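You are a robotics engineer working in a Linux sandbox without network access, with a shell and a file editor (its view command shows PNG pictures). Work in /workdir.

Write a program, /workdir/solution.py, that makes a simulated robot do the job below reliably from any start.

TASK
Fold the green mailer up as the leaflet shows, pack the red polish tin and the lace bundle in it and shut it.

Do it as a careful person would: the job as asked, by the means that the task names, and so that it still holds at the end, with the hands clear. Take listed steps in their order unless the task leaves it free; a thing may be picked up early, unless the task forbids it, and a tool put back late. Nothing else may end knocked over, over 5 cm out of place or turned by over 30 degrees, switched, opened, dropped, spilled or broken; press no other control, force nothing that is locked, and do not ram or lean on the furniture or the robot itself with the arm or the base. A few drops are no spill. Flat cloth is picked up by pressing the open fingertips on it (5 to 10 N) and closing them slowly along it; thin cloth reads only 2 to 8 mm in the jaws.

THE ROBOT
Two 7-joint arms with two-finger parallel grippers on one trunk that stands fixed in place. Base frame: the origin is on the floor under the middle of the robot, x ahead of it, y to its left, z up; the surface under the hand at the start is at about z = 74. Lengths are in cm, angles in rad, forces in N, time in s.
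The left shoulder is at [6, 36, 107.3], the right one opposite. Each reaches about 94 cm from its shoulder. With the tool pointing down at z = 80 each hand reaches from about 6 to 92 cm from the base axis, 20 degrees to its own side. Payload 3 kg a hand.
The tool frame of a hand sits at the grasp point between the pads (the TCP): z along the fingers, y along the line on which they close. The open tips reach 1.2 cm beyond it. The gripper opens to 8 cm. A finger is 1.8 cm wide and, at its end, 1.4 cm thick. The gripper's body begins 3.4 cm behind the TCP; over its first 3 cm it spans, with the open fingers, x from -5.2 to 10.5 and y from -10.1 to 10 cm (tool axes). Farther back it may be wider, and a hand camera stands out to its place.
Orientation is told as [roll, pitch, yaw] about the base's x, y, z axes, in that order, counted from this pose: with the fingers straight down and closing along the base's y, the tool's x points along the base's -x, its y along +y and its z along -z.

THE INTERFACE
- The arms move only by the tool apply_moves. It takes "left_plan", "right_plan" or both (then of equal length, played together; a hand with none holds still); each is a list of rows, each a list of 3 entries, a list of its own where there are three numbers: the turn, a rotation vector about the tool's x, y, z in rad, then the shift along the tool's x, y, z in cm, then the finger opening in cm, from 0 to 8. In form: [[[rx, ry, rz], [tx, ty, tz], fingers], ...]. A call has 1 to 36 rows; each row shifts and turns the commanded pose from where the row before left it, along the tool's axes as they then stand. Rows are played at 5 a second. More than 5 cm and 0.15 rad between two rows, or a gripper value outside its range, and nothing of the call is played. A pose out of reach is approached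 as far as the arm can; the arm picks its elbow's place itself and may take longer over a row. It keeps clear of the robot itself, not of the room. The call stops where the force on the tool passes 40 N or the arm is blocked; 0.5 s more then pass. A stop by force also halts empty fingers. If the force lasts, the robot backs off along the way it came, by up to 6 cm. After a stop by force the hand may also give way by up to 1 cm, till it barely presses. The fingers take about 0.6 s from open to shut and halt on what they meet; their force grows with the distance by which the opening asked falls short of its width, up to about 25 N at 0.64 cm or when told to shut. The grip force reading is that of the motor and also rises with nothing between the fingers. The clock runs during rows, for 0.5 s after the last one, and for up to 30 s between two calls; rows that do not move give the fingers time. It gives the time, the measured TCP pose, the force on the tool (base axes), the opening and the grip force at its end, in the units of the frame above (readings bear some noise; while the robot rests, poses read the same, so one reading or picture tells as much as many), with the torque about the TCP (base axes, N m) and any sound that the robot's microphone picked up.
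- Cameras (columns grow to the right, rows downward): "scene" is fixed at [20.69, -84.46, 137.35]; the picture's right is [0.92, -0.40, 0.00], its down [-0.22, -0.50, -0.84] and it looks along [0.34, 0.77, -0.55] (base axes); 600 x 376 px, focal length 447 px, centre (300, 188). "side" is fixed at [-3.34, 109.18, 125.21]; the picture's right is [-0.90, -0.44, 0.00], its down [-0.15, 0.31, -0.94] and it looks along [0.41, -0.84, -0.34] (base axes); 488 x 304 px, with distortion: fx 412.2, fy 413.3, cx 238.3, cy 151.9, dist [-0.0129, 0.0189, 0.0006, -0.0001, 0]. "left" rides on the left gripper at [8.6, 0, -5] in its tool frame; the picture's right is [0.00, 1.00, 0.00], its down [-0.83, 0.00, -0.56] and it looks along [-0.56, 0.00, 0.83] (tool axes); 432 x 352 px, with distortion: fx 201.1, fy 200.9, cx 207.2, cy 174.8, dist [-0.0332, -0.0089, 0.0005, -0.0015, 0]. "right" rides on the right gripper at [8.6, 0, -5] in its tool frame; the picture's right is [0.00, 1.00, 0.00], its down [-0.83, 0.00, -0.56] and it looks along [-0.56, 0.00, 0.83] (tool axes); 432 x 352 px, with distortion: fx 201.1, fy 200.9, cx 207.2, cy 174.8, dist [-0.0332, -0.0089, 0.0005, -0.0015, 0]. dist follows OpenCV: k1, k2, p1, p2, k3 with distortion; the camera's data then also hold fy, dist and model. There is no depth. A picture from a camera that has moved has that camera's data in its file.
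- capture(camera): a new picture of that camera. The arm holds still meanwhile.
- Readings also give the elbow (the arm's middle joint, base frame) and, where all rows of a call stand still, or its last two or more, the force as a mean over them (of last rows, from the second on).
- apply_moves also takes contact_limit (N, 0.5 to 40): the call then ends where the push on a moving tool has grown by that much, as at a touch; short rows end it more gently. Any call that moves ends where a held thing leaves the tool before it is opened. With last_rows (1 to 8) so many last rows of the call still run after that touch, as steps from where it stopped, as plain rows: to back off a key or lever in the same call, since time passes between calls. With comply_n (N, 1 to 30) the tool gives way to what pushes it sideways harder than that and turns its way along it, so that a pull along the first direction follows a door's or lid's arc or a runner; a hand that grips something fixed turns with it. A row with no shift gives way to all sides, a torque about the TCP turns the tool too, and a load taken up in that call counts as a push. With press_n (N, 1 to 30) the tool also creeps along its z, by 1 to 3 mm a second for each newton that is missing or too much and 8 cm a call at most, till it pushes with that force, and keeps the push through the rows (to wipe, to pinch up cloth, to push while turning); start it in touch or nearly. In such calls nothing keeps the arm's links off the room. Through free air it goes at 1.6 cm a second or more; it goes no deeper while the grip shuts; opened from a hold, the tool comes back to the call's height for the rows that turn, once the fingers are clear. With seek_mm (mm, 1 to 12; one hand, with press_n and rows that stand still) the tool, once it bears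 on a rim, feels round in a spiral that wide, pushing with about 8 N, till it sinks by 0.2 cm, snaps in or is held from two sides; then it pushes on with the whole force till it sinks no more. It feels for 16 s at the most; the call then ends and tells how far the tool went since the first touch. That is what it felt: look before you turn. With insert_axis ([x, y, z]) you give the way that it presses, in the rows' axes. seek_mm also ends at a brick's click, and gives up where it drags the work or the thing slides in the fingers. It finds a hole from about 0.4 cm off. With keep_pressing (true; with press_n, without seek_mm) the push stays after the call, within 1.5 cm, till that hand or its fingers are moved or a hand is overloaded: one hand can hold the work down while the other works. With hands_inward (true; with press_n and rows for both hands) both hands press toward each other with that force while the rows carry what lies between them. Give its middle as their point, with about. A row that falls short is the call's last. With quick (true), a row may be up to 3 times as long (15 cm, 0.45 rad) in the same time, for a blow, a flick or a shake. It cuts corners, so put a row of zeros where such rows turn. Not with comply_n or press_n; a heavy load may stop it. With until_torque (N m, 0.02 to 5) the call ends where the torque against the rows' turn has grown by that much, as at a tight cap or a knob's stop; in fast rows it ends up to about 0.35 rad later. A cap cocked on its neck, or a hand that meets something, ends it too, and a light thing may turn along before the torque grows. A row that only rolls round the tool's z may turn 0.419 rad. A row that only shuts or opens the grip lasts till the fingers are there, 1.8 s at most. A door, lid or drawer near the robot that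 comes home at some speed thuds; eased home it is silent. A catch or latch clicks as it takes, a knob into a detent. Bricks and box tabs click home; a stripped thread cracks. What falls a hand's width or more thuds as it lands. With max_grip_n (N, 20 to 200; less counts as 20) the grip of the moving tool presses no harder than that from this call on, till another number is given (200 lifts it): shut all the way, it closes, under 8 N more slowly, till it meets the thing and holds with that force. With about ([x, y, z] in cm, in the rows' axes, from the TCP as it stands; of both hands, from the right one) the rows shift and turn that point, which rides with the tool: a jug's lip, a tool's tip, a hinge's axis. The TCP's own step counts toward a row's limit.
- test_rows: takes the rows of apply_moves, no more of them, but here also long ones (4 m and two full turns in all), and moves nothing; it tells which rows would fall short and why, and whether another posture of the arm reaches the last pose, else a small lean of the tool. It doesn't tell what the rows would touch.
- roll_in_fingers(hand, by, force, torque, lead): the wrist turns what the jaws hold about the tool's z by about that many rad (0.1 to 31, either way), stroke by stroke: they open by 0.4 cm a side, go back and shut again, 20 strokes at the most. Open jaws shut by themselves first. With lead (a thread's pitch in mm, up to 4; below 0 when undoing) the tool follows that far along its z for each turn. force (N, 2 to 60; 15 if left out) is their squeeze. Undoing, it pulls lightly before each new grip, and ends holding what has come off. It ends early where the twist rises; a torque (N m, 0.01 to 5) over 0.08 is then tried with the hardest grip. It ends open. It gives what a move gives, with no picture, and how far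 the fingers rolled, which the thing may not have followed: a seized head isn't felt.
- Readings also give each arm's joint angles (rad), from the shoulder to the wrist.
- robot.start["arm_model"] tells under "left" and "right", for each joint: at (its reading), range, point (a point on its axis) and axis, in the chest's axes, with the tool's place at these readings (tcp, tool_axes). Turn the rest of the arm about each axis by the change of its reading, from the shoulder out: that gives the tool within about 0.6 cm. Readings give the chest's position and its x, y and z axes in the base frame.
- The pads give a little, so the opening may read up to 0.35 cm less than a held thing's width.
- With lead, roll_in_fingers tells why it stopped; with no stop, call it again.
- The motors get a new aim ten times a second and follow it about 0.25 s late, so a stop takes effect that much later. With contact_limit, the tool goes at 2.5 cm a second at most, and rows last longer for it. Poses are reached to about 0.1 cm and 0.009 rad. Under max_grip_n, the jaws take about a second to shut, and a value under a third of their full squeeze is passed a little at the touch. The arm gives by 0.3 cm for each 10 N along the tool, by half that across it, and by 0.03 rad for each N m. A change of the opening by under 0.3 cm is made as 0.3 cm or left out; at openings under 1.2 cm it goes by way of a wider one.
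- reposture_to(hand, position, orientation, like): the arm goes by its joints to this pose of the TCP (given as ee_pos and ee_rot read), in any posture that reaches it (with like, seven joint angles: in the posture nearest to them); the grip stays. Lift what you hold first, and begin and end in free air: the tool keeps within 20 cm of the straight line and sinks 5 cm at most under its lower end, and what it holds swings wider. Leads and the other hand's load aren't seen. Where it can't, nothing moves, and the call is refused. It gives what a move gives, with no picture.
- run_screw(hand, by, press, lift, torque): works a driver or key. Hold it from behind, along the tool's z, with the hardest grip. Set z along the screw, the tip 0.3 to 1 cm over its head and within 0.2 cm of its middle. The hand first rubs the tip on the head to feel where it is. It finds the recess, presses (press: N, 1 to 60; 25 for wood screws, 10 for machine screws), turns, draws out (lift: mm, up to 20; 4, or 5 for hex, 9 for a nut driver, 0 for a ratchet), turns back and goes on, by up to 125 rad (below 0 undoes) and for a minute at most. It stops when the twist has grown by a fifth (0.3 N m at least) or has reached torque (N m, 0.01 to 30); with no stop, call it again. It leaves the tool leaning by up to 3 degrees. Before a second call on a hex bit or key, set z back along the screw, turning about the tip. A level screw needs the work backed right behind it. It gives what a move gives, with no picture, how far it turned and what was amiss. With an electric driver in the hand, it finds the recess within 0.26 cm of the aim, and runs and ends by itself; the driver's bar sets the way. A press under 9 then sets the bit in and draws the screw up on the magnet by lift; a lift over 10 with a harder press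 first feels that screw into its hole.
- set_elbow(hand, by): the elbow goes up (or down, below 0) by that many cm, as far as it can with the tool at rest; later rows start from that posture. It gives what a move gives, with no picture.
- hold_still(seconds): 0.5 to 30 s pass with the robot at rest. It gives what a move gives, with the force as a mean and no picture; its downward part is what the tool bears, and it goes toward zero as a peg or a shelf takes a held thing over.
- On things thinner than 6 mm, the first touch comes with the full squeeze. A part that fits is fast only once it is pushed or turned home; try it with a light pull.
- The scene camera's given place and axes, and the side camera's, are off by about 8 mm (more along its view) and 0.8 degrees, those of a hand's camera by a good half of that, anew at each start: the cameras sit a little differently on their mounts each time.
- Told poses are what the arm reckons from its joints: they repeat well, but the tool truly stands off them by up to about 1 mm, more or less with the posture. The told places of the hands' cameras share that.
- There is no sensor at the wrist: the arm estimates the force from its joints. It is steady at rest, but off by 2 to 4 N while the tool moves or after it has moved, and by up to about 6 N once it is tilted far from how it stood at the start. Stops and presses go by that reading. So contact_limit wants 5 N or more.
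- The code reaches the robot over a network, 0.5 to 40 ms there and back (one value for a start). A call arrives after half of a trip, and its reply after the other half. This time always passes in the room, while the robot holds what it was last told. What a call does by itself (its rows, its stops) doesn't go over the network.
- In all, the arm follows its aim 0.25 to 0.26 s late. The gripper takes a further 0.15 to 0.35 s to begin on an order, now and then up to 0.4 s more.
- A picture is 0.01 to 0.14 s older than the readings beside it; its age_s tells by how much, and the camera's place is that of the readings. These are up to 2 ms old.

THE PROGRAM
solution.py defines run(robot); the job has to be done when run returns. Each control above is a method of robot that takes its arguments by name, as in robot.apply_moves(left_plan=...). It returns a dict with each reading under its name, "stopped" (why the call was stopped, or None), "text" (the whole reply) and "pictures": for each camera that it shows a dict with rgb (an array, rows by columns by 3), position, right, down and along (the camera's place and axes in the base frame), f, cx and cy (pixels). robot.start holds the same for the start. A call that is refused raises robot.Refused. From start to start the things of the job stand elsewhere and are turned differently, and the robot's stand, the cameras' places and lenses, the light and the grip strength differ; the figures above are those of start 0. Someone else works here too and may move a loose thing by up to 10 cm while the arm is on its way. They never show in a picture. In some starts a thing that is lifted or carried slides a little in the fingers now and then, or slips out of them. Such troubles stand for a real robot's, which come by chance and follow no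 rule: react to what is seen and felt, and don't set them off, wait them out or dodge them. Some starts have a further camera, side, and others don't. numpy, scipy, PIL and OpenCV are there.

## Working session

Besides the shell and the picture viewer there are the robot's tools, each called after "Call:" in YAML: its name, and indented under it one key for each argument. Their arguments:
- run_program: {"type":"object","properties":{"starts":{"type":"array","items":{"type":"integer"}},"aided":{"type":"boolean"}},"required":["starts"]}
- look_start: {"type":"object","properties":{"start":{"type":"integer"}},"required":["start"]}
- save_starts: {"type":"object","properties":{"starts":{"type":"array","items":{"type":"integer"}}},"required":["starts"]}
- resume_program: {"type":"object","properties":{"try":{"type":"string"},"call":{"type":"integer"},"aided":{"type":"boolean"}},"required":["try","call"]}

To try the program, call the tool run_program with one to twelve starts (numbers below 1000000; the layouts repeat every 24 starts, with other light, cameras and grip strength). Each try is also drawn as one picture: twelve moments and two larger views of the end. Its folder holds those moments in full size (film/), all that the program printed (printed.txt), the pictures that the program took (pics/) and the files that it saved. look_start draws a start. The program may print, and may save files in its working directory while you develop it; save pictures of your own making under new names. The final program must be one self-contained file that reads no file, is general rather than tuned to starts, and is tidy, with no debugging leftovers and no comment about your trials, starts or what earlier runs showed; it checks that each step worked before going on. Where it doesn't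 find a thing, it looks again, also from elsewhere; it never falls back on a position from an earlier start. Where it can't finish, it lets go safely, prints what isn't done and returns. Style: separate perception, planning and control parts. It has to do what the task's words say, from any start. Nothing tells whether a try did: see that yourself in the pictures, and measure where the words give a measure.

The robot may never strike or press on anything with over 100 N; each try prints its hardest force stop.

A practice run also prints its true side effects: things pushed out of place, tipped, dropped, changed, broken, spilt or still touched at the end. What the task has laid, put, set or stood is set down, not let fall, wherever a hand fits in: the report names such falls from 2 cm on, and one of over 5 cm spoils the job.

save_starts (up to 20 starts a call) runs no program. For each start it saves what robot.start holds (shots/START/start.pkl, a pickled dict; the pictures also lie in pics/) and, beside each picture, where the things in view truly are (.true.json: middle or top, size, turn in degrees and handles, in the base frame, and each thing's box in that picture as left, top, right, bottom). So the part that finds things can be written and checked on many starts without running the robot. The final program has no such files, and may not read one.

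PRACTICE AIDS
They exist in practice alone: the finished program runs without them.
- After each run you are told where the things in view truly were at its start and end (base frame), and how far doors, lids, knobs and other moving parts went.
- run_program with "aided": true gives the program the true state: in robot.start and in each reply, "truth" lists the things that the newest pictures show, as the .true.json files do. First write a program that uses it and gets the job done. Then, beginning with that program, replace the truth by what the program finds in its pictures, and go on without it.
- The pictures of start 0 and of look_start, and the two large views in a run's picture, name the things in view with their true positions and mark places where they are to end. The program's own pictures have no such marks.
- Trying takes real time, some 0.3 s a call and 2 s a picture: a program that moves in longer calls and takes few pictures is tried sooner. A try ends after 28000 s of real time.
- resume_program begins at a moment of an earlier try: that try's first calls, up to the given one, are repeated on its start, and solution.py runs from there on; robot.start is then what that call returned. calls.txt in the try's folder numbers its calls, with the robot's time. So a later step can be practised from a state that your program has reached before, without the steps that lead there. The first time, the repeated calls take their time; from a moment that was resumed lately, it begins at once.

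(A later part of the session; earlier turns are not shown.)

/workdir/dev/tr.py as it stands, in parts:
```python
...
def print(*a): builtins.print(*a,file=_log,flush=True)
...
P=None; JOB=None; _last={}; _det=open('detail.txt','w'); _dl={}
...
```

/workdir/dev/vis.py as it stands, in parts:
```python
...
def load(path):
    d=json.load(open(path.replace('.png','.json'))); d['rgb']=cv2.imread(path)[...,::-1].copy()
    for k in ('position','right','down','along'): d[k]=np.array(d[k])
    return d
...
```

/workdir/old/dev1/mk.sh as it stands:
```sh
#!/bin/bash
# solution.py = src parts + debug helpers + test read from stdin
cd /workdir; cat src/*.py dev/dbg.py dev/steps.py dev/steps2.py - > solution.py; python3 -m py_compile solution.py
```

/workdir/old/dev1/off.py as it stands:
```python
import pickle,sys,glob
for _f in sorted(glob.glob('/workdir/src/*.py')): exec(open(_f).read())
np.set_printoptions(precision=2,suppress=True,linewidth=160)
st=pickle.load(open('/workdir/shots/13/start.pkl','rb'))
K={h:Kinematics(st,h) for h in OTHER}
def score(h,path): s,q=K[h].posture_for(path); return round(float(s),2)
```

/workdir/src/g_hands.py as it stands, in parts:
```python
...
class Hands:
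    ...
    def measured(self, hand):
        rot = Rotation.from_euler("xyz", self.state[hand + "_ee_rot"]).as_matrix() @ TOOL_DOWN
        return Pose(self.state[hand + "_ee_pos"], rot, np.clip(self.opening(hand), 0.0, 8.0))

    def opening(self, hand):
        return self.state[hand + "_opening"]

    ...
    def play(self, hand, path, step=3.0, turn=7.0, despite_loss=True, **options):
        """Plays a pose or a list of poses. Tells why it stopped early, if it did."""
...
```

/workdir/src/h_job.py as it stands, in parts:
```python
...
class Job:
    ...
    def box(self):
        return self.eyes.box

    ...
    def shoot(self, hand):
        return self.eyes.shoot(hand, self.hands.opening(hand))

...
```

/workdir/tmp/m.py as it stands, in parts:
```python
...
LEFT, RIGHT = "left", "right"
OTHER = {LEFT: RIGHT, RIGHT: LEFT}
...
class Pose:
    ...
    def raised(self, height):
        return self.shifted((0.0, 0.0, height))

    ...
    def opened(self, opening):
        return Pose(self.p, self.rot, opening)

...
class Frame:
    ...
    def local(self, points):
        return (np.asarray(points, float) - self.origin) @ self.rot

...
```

```bash
cd /workdir && ls | head -50; ls -d */ | head; ls tries 2>/dev/null | tail -14; cat dev/pic.py dev/st.sh dev/sum.sh; sed -n 1,80p src/a_base.py
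```

```text
__pycache__
bak
dev
old
pics
runs
shots
solution.py
src
start0
tmp
__pycache__/
bak/
dev/
old/
pics/
runs/
shots/
src/
start0/
tmp/
# pic.py RUN call... -> tmp/a.png
exec(open('/workdir/dev/off.py').read())
d=rundir(sys.argv[1]); M=picmap(d); ims=[]
for a in sys.argv[2:]:
    f=M[min(M,key=lambda n:abs(n-int(a)))] if a[0]!='f' else sorted(glob.glob(d+'/film/*.png'))[int(a[1:])]
    im=cv2.resize(cv2.imread(f),(490,400) if a[0]!='f' else (490,400)); im=(255*(im/255.)**.7).astype(np.uint8); cv2.putText(im,a+' '+f.split('_')[-1][:-4],(3,14),0,.5,(0,255,255)); ims.append(im)
sheet(ims,min(3,len(ims)))
#!/bin/bash
# prints a STATE line for resuming: st.sh RUNDIRPREFIX CALL
python3 -c "
import base64,glob
f=sorted(glob.glob('/workdir/runs/$1*/state_$2.pkl'))[-1]
print('STATE=pickle.loads(base64.b64decode(%r))'%base64.b64encode(open(f,'rb').read()))"
#!/bin/bash
# sum.sh RUN : short summary of each try of a run
for d in /workdir/runs/$1*; do echo "$(basename $d): $(grep '^==' $d/log.txt | awk '{printf "%s ",$2}')| $(tail -1 $d/log.txt)"; grep -E '^Trying|^Not done|^The mailer|   !|Error|Traceback' $d/log.txt | grep -v "held thing left" | sed 's/(the readings.*//; s/stopped in row//; s/the force on the tool passed its limit//' | cut -c1-130 | sed 's/^/    /'; done
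"""Fold a flat mailer blank into a box, pack a tin and a lace bundle in it and shut it.

Units are cm, N and degrees. The mailer's frame has its origin on the table under the middle of
the box's base, X toward the lid, Y to the left of X and Z up. A side is +1 (left) or -1 (right).

The parts: geometry, the mailer's shape, perception, planning (arms, folds, places) and control.
"""
import itertools
import math
import re

import cv2
import numpy as np
from scipy.optimize import least_squares
from scipy.spatial.transform import Rotation

LEFT, RIGHT = "left", "right"
OTHER = {LEFT: RIGHT, RIGHT: LEFT}
SIDE_OF = {LEFT: 1, RIGHT: -1}
HAND_ON = {1: LEFT, -1: RIGHT}
TIN, LACE = "tin", "lace bundle"
WIDTH, RADIUS = {TIN: 5.4, LACE: 2.4}, {TIN: 2.7, LACE: 5.1}
OFFSET = {TIN: 0.0, LACE: 3.0}      # how far from its middle a thing is gripped for packing

TABLE = 74.0
OVERHEAD = TABLE + 27.8             # nothing on the table reaches this height
CARRIED = 3.0                       # how high the loose things are carried over the table
PARK = {LEFT: (46.0, 42.0, 110.0), RIGHT: (45.0, -38.0, 112.0)}
TOOL_DOWN = np.diag([-1.0, 1.0, -1.0])
TIP = 1.2                           # the finger tips lie this far beyond the TCP
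WRIST = 16.0                        # and the wrist this far behind it
FINGER = 1.4                        # thickness of a finger at its tip
CAMERA = np.array([8.6, 0.0, -5.0])  # place of a hand's camera in tool axes
CAMERA_AXES = np.array([(0.0, -0.827, -0.562), (1.0, 0.0, 0.0), (0.0, -0.562, 0.827)])
HAND_HULL = np.array([(x, y, z) for xs, ys, zs in (
    ((-0.9, 0.9), (-5.4, 5.4), (TIP,)), ((-2.2, 2.2), (-10.2, 0.0, 10.2), (-3.4,)),
    ((-3.2, 3.2), (-10.2, 10.2), (-10.5,)), ((-5.2, 10.5), (-1.6, 1.6), (-3.8, -7.8)),
    ((0.0,), (-9.5, 9.5), (-14.0,)), ((-5.5, 5.5), (-5.5, 5.5), (-19.0, -28.0)))
    for x in xs for y in ys for z in zs])
# fingers, their rail, camera and wrist with a margin: least and greatest x, greatest y and z in tool axes
HAND_PARTS = ((-1.6, 1.6, 6.3, TIP), (-3.7, 3.7, 10.7, -2.9), (-5.8, 11.0, 2.6, -3.1), (-6.0, 6.0, 6.0, -10.0))


class Failure(Exception):
    """A step could not be done."""


def require(condition, complaint):
    if not condition:
        raise Failure(complaint)


# =================================================================================== geometry

def sin(deg):
    return np.sin(np.radians(deg))


def cos(deg):
    return np.cos(np.radians(deg))


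def wrap(deg):
    return (deg + 180.0) % 360.0 - 180.0


def bearing(vector):
    return float(np.degrees(np.arctan2(vector[1], vector[0])))


def toward(heading):
    return np.array([cos(heading), sin(heading), 0.0])


def polar(centre, radius, deg):
    return centre[0] + radius * cos(deg), centre[1] + radius * sin(deg)


def spin(axis, deg):
    """Rotation matrix about a unit axis."""
```

```bash
cd /workdir && d=$(ls -d runs/093*start102*); echo $d; ls $d | head -20; grep -n -E "^ *(48[0-9]|49[0-3]) " $d/detail.txt | cut -c1-260; sed -n '/48[4-9]/p' $d/calls.txt | cut -c1-200 | head -12
```

```text
runs/093_start102
calls.txt
detail.txt
film
film.png
log.txt
pics
printed.txt
rec.pkl
solution.py
state_0.pkl
state_161.pkl
state_184.pkl
state_222.pkl
state_264.pkl
state_349.pkl
state_393.pkl
state_457.pkl
state_496.pkl
state_535.pkl
state_568.pkl
410:480 carry:1936/pack R*(-8.9,-26.0,13.2)F[-1  2  2]/2.30  box0.1,-0.1,-1  
411:482 carry:1936/pack R*(-6.4,-4.8,13.0)F[0 2 1]/2.30  box0.1,-0.1,-1  
412:485 carry:1936/pack R*(-6.4,-4.7,13.0)F[1 1 1]/2.30  box0.2,-0.1,-0  
413:486 carry:1936/pack R*(-2.4,-4.7,9.0)F[2 1 2]/2.30  box0.2,-0.1,-0  
414:487 set_down:1944/pack R*(-2.4,-4.8,3.5)F[1 3 1]/2.30  box0.2,-0.1,-0  
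415:488 set_down:1947/pack R*(-2.4,-4.8,11.5)F[0 2 1]/3.12  box0.2,-0.1,-0  
416:489 park:1403/release R(-2.4,-4.8,11.5)F[0 2 1]/3.12  box0.2,-0.1,-0  
417:490 release:1556/let_go R*(-2.5,-4.8,16.0)F[1 1 2]/3.82  box0.2,-0.1,-0  
418:491 rise:1395/park  box0.2,-0.1,-0  
419:492 park:1403/release  box0.2,-0.1,-0  
420:493 fly:1424/view  box0.2,-0.1,-0  
286 488.3 s apply_moves
484 800.8 s capture
485 801.8 s apply_moves
486 802.9 s apply_moves
487 806.3 s apply_moves
488 809.6 s apply_moves
489 810.3 s apply_moves
```

```bash
cd /workdir && cat dev/tr.py | head -120; cat dev/mk.sh; cat dev/off.py
```

```text
# ---- dev only
import builtins, traceback, pickle, base64, time
np.set_printoptions(precision=2, suppress=True, linewidth=170)
_log=open('log.txt','w')
def print(*a): builtins.print(*a,file=_log,flush=True)
def _ab(k): return ''.join(w[0] for w in k.split()) if ' ' in k else k
_PIV={'front wall':(-5.65,0),'back wall':(5.65,0),'left outer wall':(0,9.83),'right outer wall':(0,-9.83)}
USE_TRUTH=False; STATE=None; STOP=None; TRIES=None; QUIET=False
class Proxy:
    def __init__(s,robot,n=0): s.r=robot; s.n=n; s.start=robot.start; s.Refused=robot.Refused; s.T={}; s.fresh={}; s.rec=[]; s.take(robot.start); s.peak=0
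    def take(s,rep):
        s.fresh={t['name'].replace('green mailer ',''):t for t in rep.get('truth') or []}; s.T.update(s.fresh); s.t=rep.get('time_s') or getattr(s,'__dict__').get('t',0)
    def __getattr__(s,name):
        f=getattr(s.r,name)
        def g(**k):
            s.n+=1; rep=f(**k); s.take(rep)
            if name=='capture': return rep
            detail(rep,k)
            if rep.get('stopped'): print('   !',s.n,rep['stopped'][:110])
            for key in rep:
                if 'out of reach' in key: print('   !',s.n,key[:60])
            if 'heard' in rep['text']: print('   ~',s.n,re.search('heard[^\n]*',rep['text']).group(0)[:60])
            s.peak=max(s.peak,*[np.linalg.norm(rep[h+'_ft_force']) for h in OTHER])
            return rep
        return g
    def box(s,T):
        m=T.get('green mailer')
        if not m: return None
        M=Frame(*m['centre'][:2],wrap(m['yaw']+90)); A=[(0,0)]+[p for k,p in _PIV.items() if k in T]; B=[m['centre'][:2]]+[T[k]['pivot'][:2] for k in _PIV if k in T]
        if len(A)>2 and m['tilt']<2:
            A=np.array(A);B=np.array(B); x=A-A.mean(0); c=B-B.mean(0)
            th=np.degrees(np.arctan2((x[:,0]*c[:,1]-x[:,1]*c[:,0]).sum(),(x*c).sum())); th=M.heading+np.clip(wrap(th-M.heading),-.5,.5)
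            M=Frame(*(B.mean(0)-yaw(th)[:2,:2]@A.mean(0)),th)
        return M
def _angles(T): return {k:t['now'] for k,t in T.items() if 'now' in t and k in PANELS}
def _fs(f): return '(%.1f,%.1f,%.0f)'%(*f.origin[:2],f.heading) if f else '?'
P=None; JOB=None; _last={}; _det=open('detail.txt','w'); _dl={}
def detail(rep,k):
    import sys
    f=sys._getframe(2); names=[]
    while f:
        if f.f_code.co_name not in('play','move','act','achieve','run','<lambda>','g'): names.append('%s:%d'%(f.f_code.co_name,f.f_lineno) if not names else f.f_code.co_name)
        if len(names)>1: break
        f=f.f_back
    a=_angles(P.fresh); ch=' '.join('%s=%.0f'%(_ab(n),v) for n,v in a.items() if abs(v-_dl.get(n,0))>1.2); _dl.update({n:v for n,v in a.items() if abs(v-_dl.get(n,0))>1.2})
    B=JOB.box or Frame(0,0,0); m=P.fresh.get('green mailer'); M=P.box(P.fresh); out=[]
    for h in OTHER:
        if rep[h+'_ee_pos'][2]<100:
            p=np.array(rep[h+'_ee_pos']); out.append('%s%s(%.1f,%.1f,%.1f)F%s/%.2f'%(h[0].upper(),'*'*(h+'_plan' in k),*B.local(p),(B.rot.T@(rep[h+'_ft_force']-JOB.hands.rest_force[h])).round().astype(int),rep[h+'_opening']))
    builtins.print(P.n,'/'.join(names),*out,ch,'box%.1f,%.1f,%.0f'%(*B.local(M.origin)[:2],wrap(M.heading-B.heading)) if M else '',('tilt%d'%m['tilt']) if m and m['tilt']>1 else '',rep.get('stopped') or '',file=_det,flush=True)
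def note(tag='',all=False):
    """true angles that changed since the last note"""
    a=_angles(P.fresh); H=JOB.hands; m=P.fresh.get('green mailer')
    ch=' '.join('%s=%.0f'%(_ab(k),v) for k,v in a.items() if abs(v-(0 if all else _last.get(k,0)))>2.5); _last.update({k:v for k,v in a.items() if abs(v-_last.get(k,0))>2.5})
    print(' ',P.n,tag,'|',ch,'|',_fs(P.box(P.fresh)),('tilt%d'%m['tilt']) if m and m['tilt']>1 else '',*['%s%s/%.2f'%(h[0].upper(),(JOB.box.rot.T@H.force(h)).round().astype(int),H.opening(h)) for h in OTHER if H.aim[h].p[2]<100 and JOB.box])
_Eyes=Eyes
class Eyes(_Eyes):
    def shoot(s,hand,o):
        p=super().shoot(hand,o); p.tag=(P.n,hand,JOB.hands.opening(hand)); p.truth=P.fresh; return p
    def snap(s): return dict(box=s.box and (*s.box.origin[:2],s.box.heading),angles=dict(s.angles),moved=set(s.moved),cams={h:(c.mount,c.wood) for h,c in s.cameras.items()},site=s.site and (s.site.low,s.site.high,(*s.site.leaflet.origin[:2],s.site.leaflet.heading)))
    def record(s,kind,pictures,**k):
        T={}
        for p in pictures: T.update(p.truth)
        P.rec.append(dict(kind=kind,pics=[p.tag for p in pictures],T=T,**s.snap(),**k)); pickle.dump(P.rec,open('rec.pkl','wb')); return T
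    def calibrate(s,pictures):
        T=s.record('cal',pictures); ok=super().calibrate(pictures); M=P.box(T)
        if M: print('  cal',ok,len(pictures),M.local(s.box.origin)[:2],'%.1f'%wrap(s.box.heading-M.heading))
        return ok
    def track(s,pictures,doubtful=()):
        T=s.record('track',pictures,doubtful=doubtful); M=P.box(T); a=_angles(T); fail=None
        try: super().track(pictures,doubtful)
        except Failure as e: fail=e
        if M:
            P.fresh=T; e=M.local(s.box.origin)
            note('see %.2f,%.2f,%.1f w%.2f '%(e[0],e[1],wrap(s.box.heading-M.heading),s.wrong)+' '.join('%s%+.0f'%(_ab(k),s.angles[k]-v) for k,v in a.items() if abs(s.angles[k]-v)>(5 if 'top' not in k and 'inner' not in k else 14)))
        else: print(' ',P.n,'see w%.2f'%s.wrong,_fs(s.box),' '.join('%s=%.0f'%(_ab(k),v) for k,v in s.angles.items() if abs(v-_last.get(k,0))>4)); _last.update({k:v for k,v in s.angles.items() if abs(v-_last.get(k,0))>4})
        if USE_TRUTH and M: s.box=M; s.angles.update(a)
        elif fail: raise fail
    def contents(s,p):
        r=super().contents(p); print('  contents',r,'%.0f'%s.area); return r
    def find(s,name,pictures,floor=0.0,remember=True):
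        T=s.record('find',pictures,name=name,floor=floor); f=super().find(name,pictures,floor,remember); t=T.get('red polish tin' if name==TIN else name)
        if t:
            F=Frame(*t['centre'][:2],t['yaw'])
            if not f or not remember or f.distance(F,0)>.3: print(' ',P.n,name[:4],_fs(F),'z%.1f'%(t['centre'][2]-74),'err',f and '%s %.0f'%((f.origin-F.origin)[:2],wrap(2*(f.heading-F.heading))/2*(name==LACE)))
        else: print(' ',P.n,name[:4],f and _fs(f))
        return f
_Hands=Hands
class Hands(_Hands):
    def play(s,hand,path,*a,**k):
        a0=s.aim[hand]; why=super().play(hand,path,*a,**k)
        if why and 'reach' in why:
            goal=path[-1] if isinstance(path,list) else path; here=s.aim[hand]; o=s.aim[OTHER[hand]]
            print('     at',here.p,'z',here.rot[:,2],'x',here.rot[:,0],'goal',goal.p,'q',s.joints(hand),'other',o.p,str(s.state[why])[:200])
            try:
                r=P.r.test_rows(**{hand+'_plan':[[rotvec(here.rot.T@goal.rot).tolist(),(here.rot.T@(goal.p-here.p)).tolist(),goal.opening]]}); P.n+=1; print('     T',r['text'][:330].replace('\n',' '))
            except Exception as e: print('     T',repr(e)[:200])
        return why
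_Job=Job
class Halt(BaseException): pass
def _plain(j):
    H=j.hands
    return dict(n=P.n,eyes=j.eyes.snap(),things={k:(*f.origin[:2],f.heading) for k,f in j.eyes.things.items()},places={k:(*f.origin[:2],f.heading) for k,f in j.places.items()},
      attrs={k:v for k,v in vars(j).items() if k not in('hands','eyes','planner','places','trail')},aim={h:(a.p,a.rot,a.opening) for h,a in H.aim.items()},rest=dict(H.rest_force),model=P.start['arm_model'])
class Job(_Job):
    def achieve(s,goal,action,done,*more):
        if STATE and not getattr(P,'going',0):
            if goal!=STATE['goal']: return True
            P.going=1
        if goal==STOP: raise Halt
        def act():
            pickle.dump(dict(_plain(s),goal=goal),open('state_%d.pkl'%P.n,'wb')); print('==',P.n,goal,'t%.0f'%P.t,'peak%.0f'%P.peak); P.peak=0; action()
        ok=super().achieve(goal,act,done,*more)
        if goal=='find the things' and ok: print('  site',s.eyes.site.low,s.eyes.site.high,_fs(s.eyes.site.leaflet),*[_fs(p) for p in s.places.values()])
        return ok
def restore(j,S):
    E=j.eyes; e=S['eyes']; E.box=Frame(*e['box']); E.angles=e['angles']; E.moved=e['moved']; E.site=Site(*e['site'][:2],Frame(*e['site'][2]))
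    for h,(m,w) in e['cams'].items(): E.cameras[h].mount,E.cameras[h].wood=m,w
#!/bin/bash
# solution.py = src parts + dev files named as args + test read from stdin
cd /workdir; F=""; for f in "$@"; do F="$F dev/$f.py"; done; cat src/*.py $F - > solution.py; python3 -m py_compile solution.py
import pickle,sys,glob,time,json
for _f in sorted(glob.glob('/workdir/src/*.py')): exec(open(_f).read())
np.set_printoptions(precision=2,suppress=True,linewidth=160)
st=pickle.load(open('/workdir/shots/13/start.pkl','rb'))
K={h:Kinematics(st,h) for h in OTHER}
def score(h,path): s,q=K[h].posture_for(path); return round(float(s),2)
def truth(s):
    T={}
    for f in glob.glob(f'/workdir/shots/{s}/pics/*.true.json'):
        for t in json.load(open(f))['things']: T[t['name']]=t
    return T
def loadpic(path,cam,opening=8.0):
    d=json.load(open(path.replace('.png','.json'))); d['rgb']=cv2.imread(path)[...,::-1].copy()
    for k in ('position','right','down','along'): d[k]=np.array(d[k])
    p=Picture(d,cam,opening); p.bgr=cv2.undistort(cv2.imread(path),p.lens,np.array(d.get('dist',np.zeros(5)))); p.name=path.split('/')[-1][:-4]; return p
def draw(p,plates=None,sight=None,k=2,tint=True):
    im=(255*(p.bgr/255.)**.7).astype(np.uint8)
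    if tint: im[~p.free]=im[~p.free]//2+(60,0,0)
    im=cv2.resize(im,None,fx=k,fy=k,interpolation=cv2.INTER_CUBIC)
    if plates is not None:
        ax,pos=p.place()
        for pl in plates:
            f=pl[0] if (pl[0,0]-pl[1,0])@(pl[0,0]-pos)<0 else pl[1]
            if ((f-pos)@ax)[:,2].min()>.5: cv2.polylines(im,[np.round(((p.pixels(f)+.5)*k-.5)*8).astype(np.int32)],True,(0,255,255),1,cv2.LINE_AA,3)
    if sight is not None:
        px=sight.rays@p.lens.T; px=px[:,:2]/px[:,2:]; m=sight.misfit(plates)
        for i,(q,e) in enumerate(zip(px,m)):
            if abs(e)>.3 or i<sight.counts[0]: cv2.circle(im,tuple(np.round((q+.5)*k-.5).astype(int).tolist()),1,(0,0,255) if abs(e)>.3 else (255,255,255),-1)
    cv2.putText(im,p.name,(3,14),0,.5,(0,255,255)); return im
def sheet(ims,n=3,out='/workdir/tmp/a.png'):
    ims=list(ims); ims+=[ims[0]*0]*(-len(ims)%n); cv2.imwrite(out,np.vstack([np.hstack(ims[i:i+n]) for i in range(0,len(ims),n)]))
def rundir(r): return sorted(glob.glob('/workdir/runs/%s*'%r))[-1]
def picmap(d):
    """call number -> picture file"""
    caps=[int(l.split()[0]) for l in open(d+'/calls.txt') if 'capture' in l]
    fs=sorted((f for f in glob.glob(d+'/pics/*.png') if not f.split('/')[-1].startswith('000_')),key=lambda f:int(f.split('/')[-1].split('_')[0]))
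    return dict(zip(caps[::-1],fs[::-1]))
def replay(d,r,M=None):
    """Eyes and pictures as they were for a record"""
    M=M or picmap(d); E=Eyes(None)
    for h,(m,w) in r['cams'].items(): E.cameras[h].mount,E.cameras[h].wood=m,w
    E.box=Frame(*r['box']); E.angles=dict(r['angles']); E.moved=set(r['moved']); E.site=Site(*r['site'][:2],Frame(*r['site'][2]))
    P=[loadpic(M[n],E.cameras[h],o) for n,h,o in r['pics']]
    for p,t in zip(P,r['pics']): p.name='%d %s'%t[:2]
    return E,P
def records(d): return pickle.load(open(d+'/rec.pkl','rb'))
```

```bash
cd /workdir && sed -n '120,200p' dev/tr.py; grep -h "set_down" runs/09[23]*/detail.txt | grep -v "/5\.\|/6\." | awk '{print $3}' | head -0; python3 - <<'E'
import json,glob
for f in glob.glob('/workdir/shots/13/pics/*.true.json')[:1]:
    for t in json.load(open(f))['things']:
        if 'lace' in t['name'] or 'tin' in t['name']: print(t)
E
```

```text
    for h,(m,w) in e['cams'].items(): E.cameras[h].mount,E.cameras[h].wood=m,w
    E.things={k:Frame(*v) for k,v in S['things'].items()}; j.places={k:Frame(*v) for k,v in S['places'].items()}; vars(j).update(S['attrs'])
    j.hands.aim={h:Pose(*v) for h,v in S['aim'].items()}; j.hands.rest_force=S['rest']; j.planner=Planner(j.hands.arm,E.site)
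def run(robot):
    global P,JOB
    P=Proxy(robot,STATE['n'] if STATE else 0)
    if STATE: P.start=dict(P.start,arm_model=STATE['model'])
    JOB=Job(P)
    if TRIES: JOB.TRIES=TRIES
    if STATE: restore(JOB,STATE)
    try: (globals().get('experiment') or (lambda j: j.run()))(JOB)
    except Halt: print('halt',P.n)
    except Exception: print(traceback.format_exc()[-900:])
    print('end',P.n,'t%.0f'%P.t,'peak%.0f'%P.peak)
{'name': 'red polish tin', 'centre': [58.0, 37.8, 75.0], 'size': [5.4, 5.4, 2.0], 'yaw': -47.0, 'tilt': 0, 'foot_top_z': [74.0, 76.0], 'box': [221, 145, 231, 152]}
{'name': 'lace bundle', 'centre': [46.5, -24.9, 74.8], 'size': [10.2, 2.4, 1.7], 'yaw': -71.0, 'tilt': 0, 'foot_top_z': [74.0, 75.7], 'box': [212, 193, 228, 208]}
```

```bash
cd /workdir && python3 dev/pic.py 093_start102 478 481 483 484 494 495; tail -30 runs/093_start102/printed.txt | cut -c1-250
```

```text
(no output)
```

View /workdir/tmp/a.png

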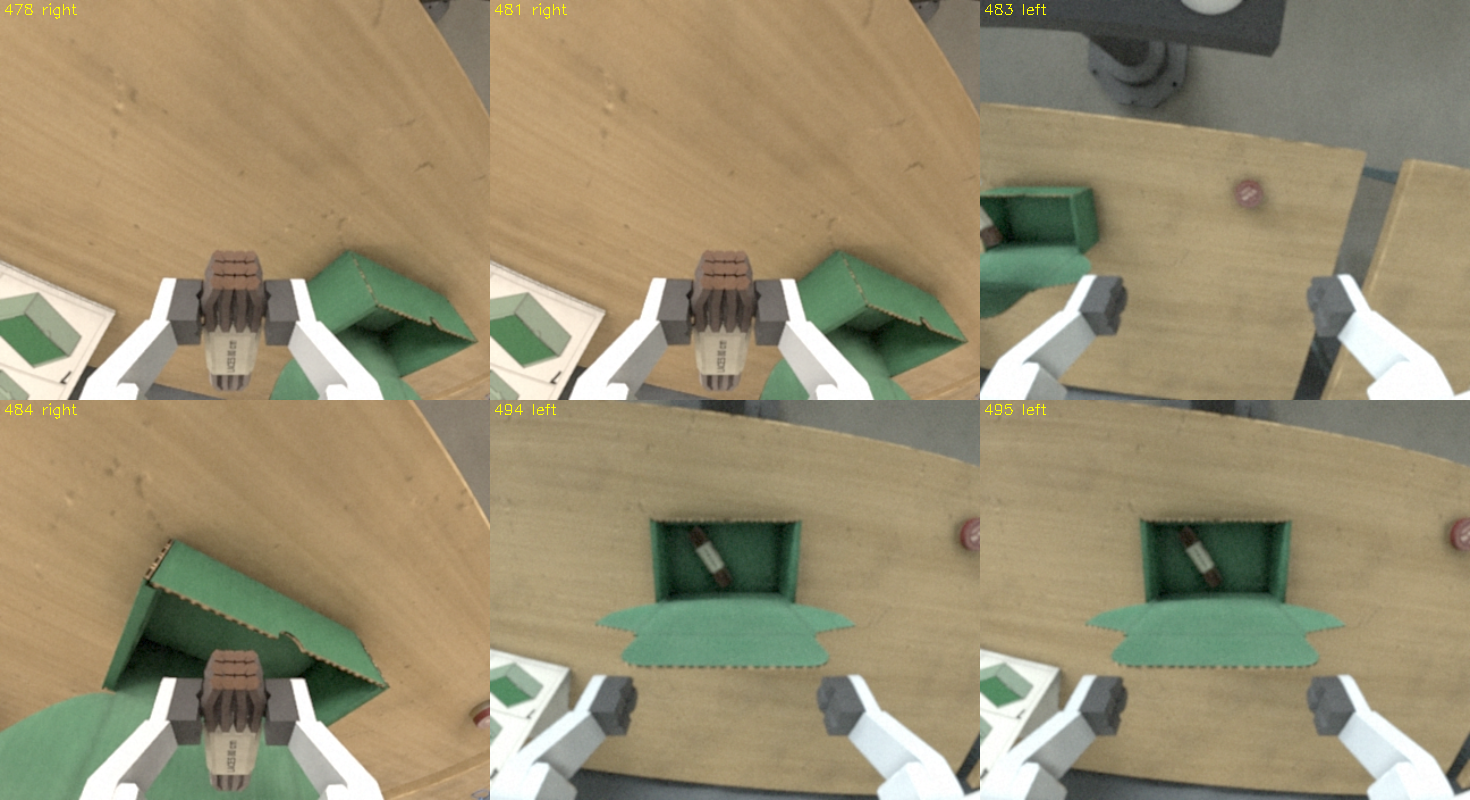

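```bash
cd /workdir && export OMP_NUM_THREADS=1 && (dev/st.sh 093_start102 457; cat <<'E'
def lace(tag):
    t=P.fresh.get('lace bundle'); print(P.n,tag,t and (JOB.box.local(np.array(t['centre'])),t['yaw'],t['tilt'],t['foot_top_z']),JOB.hands.opening(RIGHT),JOB.hands.state['right_finger_force'],JOB.hands.measured(RIGHT).p)
def experiment(j):
    H=j.hands
    for h in OTHER: H.aim[h]=H.measured(h)
    H.aim[RIGHT]=H.aim[RIGHT].opened(0.0)
    lace('start')
    free=H.aim[RIGHT].opened(3.1)
    H.play(RIGHT,[free]*4+[free.raised(8.0)],1.0,max_grip_n=200.0); lace('risen'); j.shoot(RIGHT); lace('shot')
    H.play(RIGHT,[H.aim[RIGHT].opened(3.82)]*3); lace('opened'); j.shoot(RIGHT)
E
) | dev/mk.sh tr
```

```text
(no output)
```

Call:
resume_program:
  try: "093_start102"
  call: 487
  aided: true

```text
start 102: the program ran to its end; ended at 811 s after 4 calls; force stops 0; side effects: none; picture: runs/094_start102/film.png
truly, at the start (base frame, cm): green mailer middle [60.2, 6.4, 74.1], turned -107.0 degrees; red polish tin middle [39.2, 31.8, 75.0], turned 134.0 degrees; green mailer inside top [60.6, 6.3, 74.3], turned -107.0 degrees; lace bundle middle [63.4, -25.1, 74.8], turned -164.0 degrees; green mailer right inner wall middle [54.5, -12.6, 74.1], turned to 0.0 degrees (shut 90.0, open 0.0); green mailer right wall top middle [55.5, -9.4, 74.1], turned to 0.0 degrees (shut 90.0, open 0.0); green mailer right back ear middle [65.1, -7.5, 74.1], turned to 0.0 degrees (shut 90.0, open 0.0); green mailer left front ear middle [55.4, 20.4, 74.1], turned to -0.0 degrees (shut 90.0, open 0.0); green mailer right outer wall middle [56.5, -6.0, 74.1], turned to -0.0 degrees (shut 90.0, open 0.0); green mailer right lid wing middle [73.8, -9.2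, 74.1], turned to 0.0 degrees (shut 90.0, open 0.0); green mailer left inner wall middle [65.9, 25.5, 74.1], turned to 0.0 degrees (shut 90.0, open 0.0); leaflet middle [84.1, -40.2, 87.3], turned -96.0 degrees; green mailer left wall top middle [65.0, 22.2, 74.1], turned to 0.0 degrees (shut 90.0, open 0.0); green mailer left outer wall middle [64.0, 18.9, 74.1], turned to -0.0 degrees (shut 90.0, open 0.0); green mailer right front ear middle [48.5, -2.6, 74.1], turned to -0.0 degrees (shut 90.0, open 0.0); green mailer front wall middle [51.8, 9.0, 74.1], turned to 0.0 degrees (shut 90.0, open 0.0)
truly, at the end (base frame, cm): green mailer middle [53.0, 8.0, 74.1], turned -83.0 degrees; red polish tin middle [43.0, 48.0, 75.0], turned 135.0 degrees; green mailer inside top [53.4, 8.1, 74.3], turned -83.0 degrees; lace bundle middle [52.8, 5.6, 75.1], turned -142.0 degrees; green mailer right wall top middle [54.2, -1.4, 80.5], turned to 89.9 degrees (shut 90.0, open 0.0); green mailer lid middle [58.7, 8.7, 85.9], turned to -0.0 degrees (shut 90.0, open 0.0); green mailer right inner wall middle [54.1, -1.0, 77.4], turned to 89.4 degrees (shut 90.0, open 0.0); green mailer right front ear middle [51.0, -1.8, 77.2], turned to 89.5 degrees (shut 90.0, open 0.0); green mailer front wall middle [47.4, 7.3, 77.3], turned to 90.1 degrees (shut 90.0, open 0.0); green mailer right outer wall middle [54.2, -1.8, 77.3], turned to 89.6 degrees (shut 90.0, open 0.0); green mailer right lid wing middle [60.1, -2.2, 86.0], turned to 0.2 degrees (shut 90.0, open 0.0); green mailer right back ear middle [57.3, -1.0, 77.2], turned to 89.5 degrees (shut 90.0, open 0.0); green mailer back wall middle [58.6, 8.7, 77.3], turned to 89.4 degrees (shut 90.0, open 0.0); green mailer tuck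 flap middle [58.7, 8.8, 94.2], turned to 0.9 degrees (shut 90.0, open 0.0); green mailer left wall top middle [51.8, 17.5, 80.5], turned to 89.4 degrees (shut 90.0, open 0.0); green mailer left inner wall middle [51.8, 17.1, 77.4], turned to 89.9 degrees (shut 90.0, open 0.0)
truly, parts that move: green mailer right inner wall turns from 90 (shut) to 0 (open) degrees: 0 at the start, 0 to 132 on the way, 89.4 at the end; green mailer right wall top turns from 90 (shut) to 0 (open) degrees: 0 at the start, -0.2 to 91.1 on the way, 89.9 at the end; green mailer right back ear turns from 90 (shut) to 0 (open) degrees: 0 at the start, -57.4 to 162.5 on the way, 89.5 at the end; green mailer left front ear turns from 90 (shut) to 0 (open) degrees: -0 at the start, -0 to 162.1 on the way, 89.5 at the end; green mailer right outer wall turns from 90 (shut) to 0 (open) degrees: -0 at the start, -12.2 to 90.5 on the way, 89.6 at the end; green mailer right lid wing turns from 90 (shut) to 0 (open) degrees: 0 at the start, 0 to 0.2 on the way, 0.2 at the end; green mailer left inner wall turns from 90 (shut) to 0 (open) degrees: 0 at the start, -0.1 to 123.9 on the way, 89.9 at the end; green mailer left wall top turns from 90 (shut) to 0 (open) degrees: 0 at the start, -0.1 to 90.7 on the way, 89.4 at the end
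```

```bash
cd /workdir; cat runs/094_start102/log.txt; python3 dev/pic.py 094_start102 489 491
```

```text
457 start (array([ 0.43, -3.16,  2.7 ]), -144.0, 0, [75.8, 77.5]) 2.3 19.5 [51.04  3.02 77.51]
458 risen (array([ 0.27, -2.84, 10.7 ]), -145.0, 3, [83.7, 85.6]) 3.12 0.1 [50.99  3.1  85.49]
459 shot (array([ 0.27, -2.84, 10.7 ]), -145.0, 3, [83.7, 85.6]) 3.12 0.1 [50.99  3.1  85.49]
460 opened (array([-0.39, -2.46,  1.1 ]), -142.0, 0, [74.3, 76.0]) 3.82 0.0 [50.98  3.1  85.49]
end 461 t811 peak3
```

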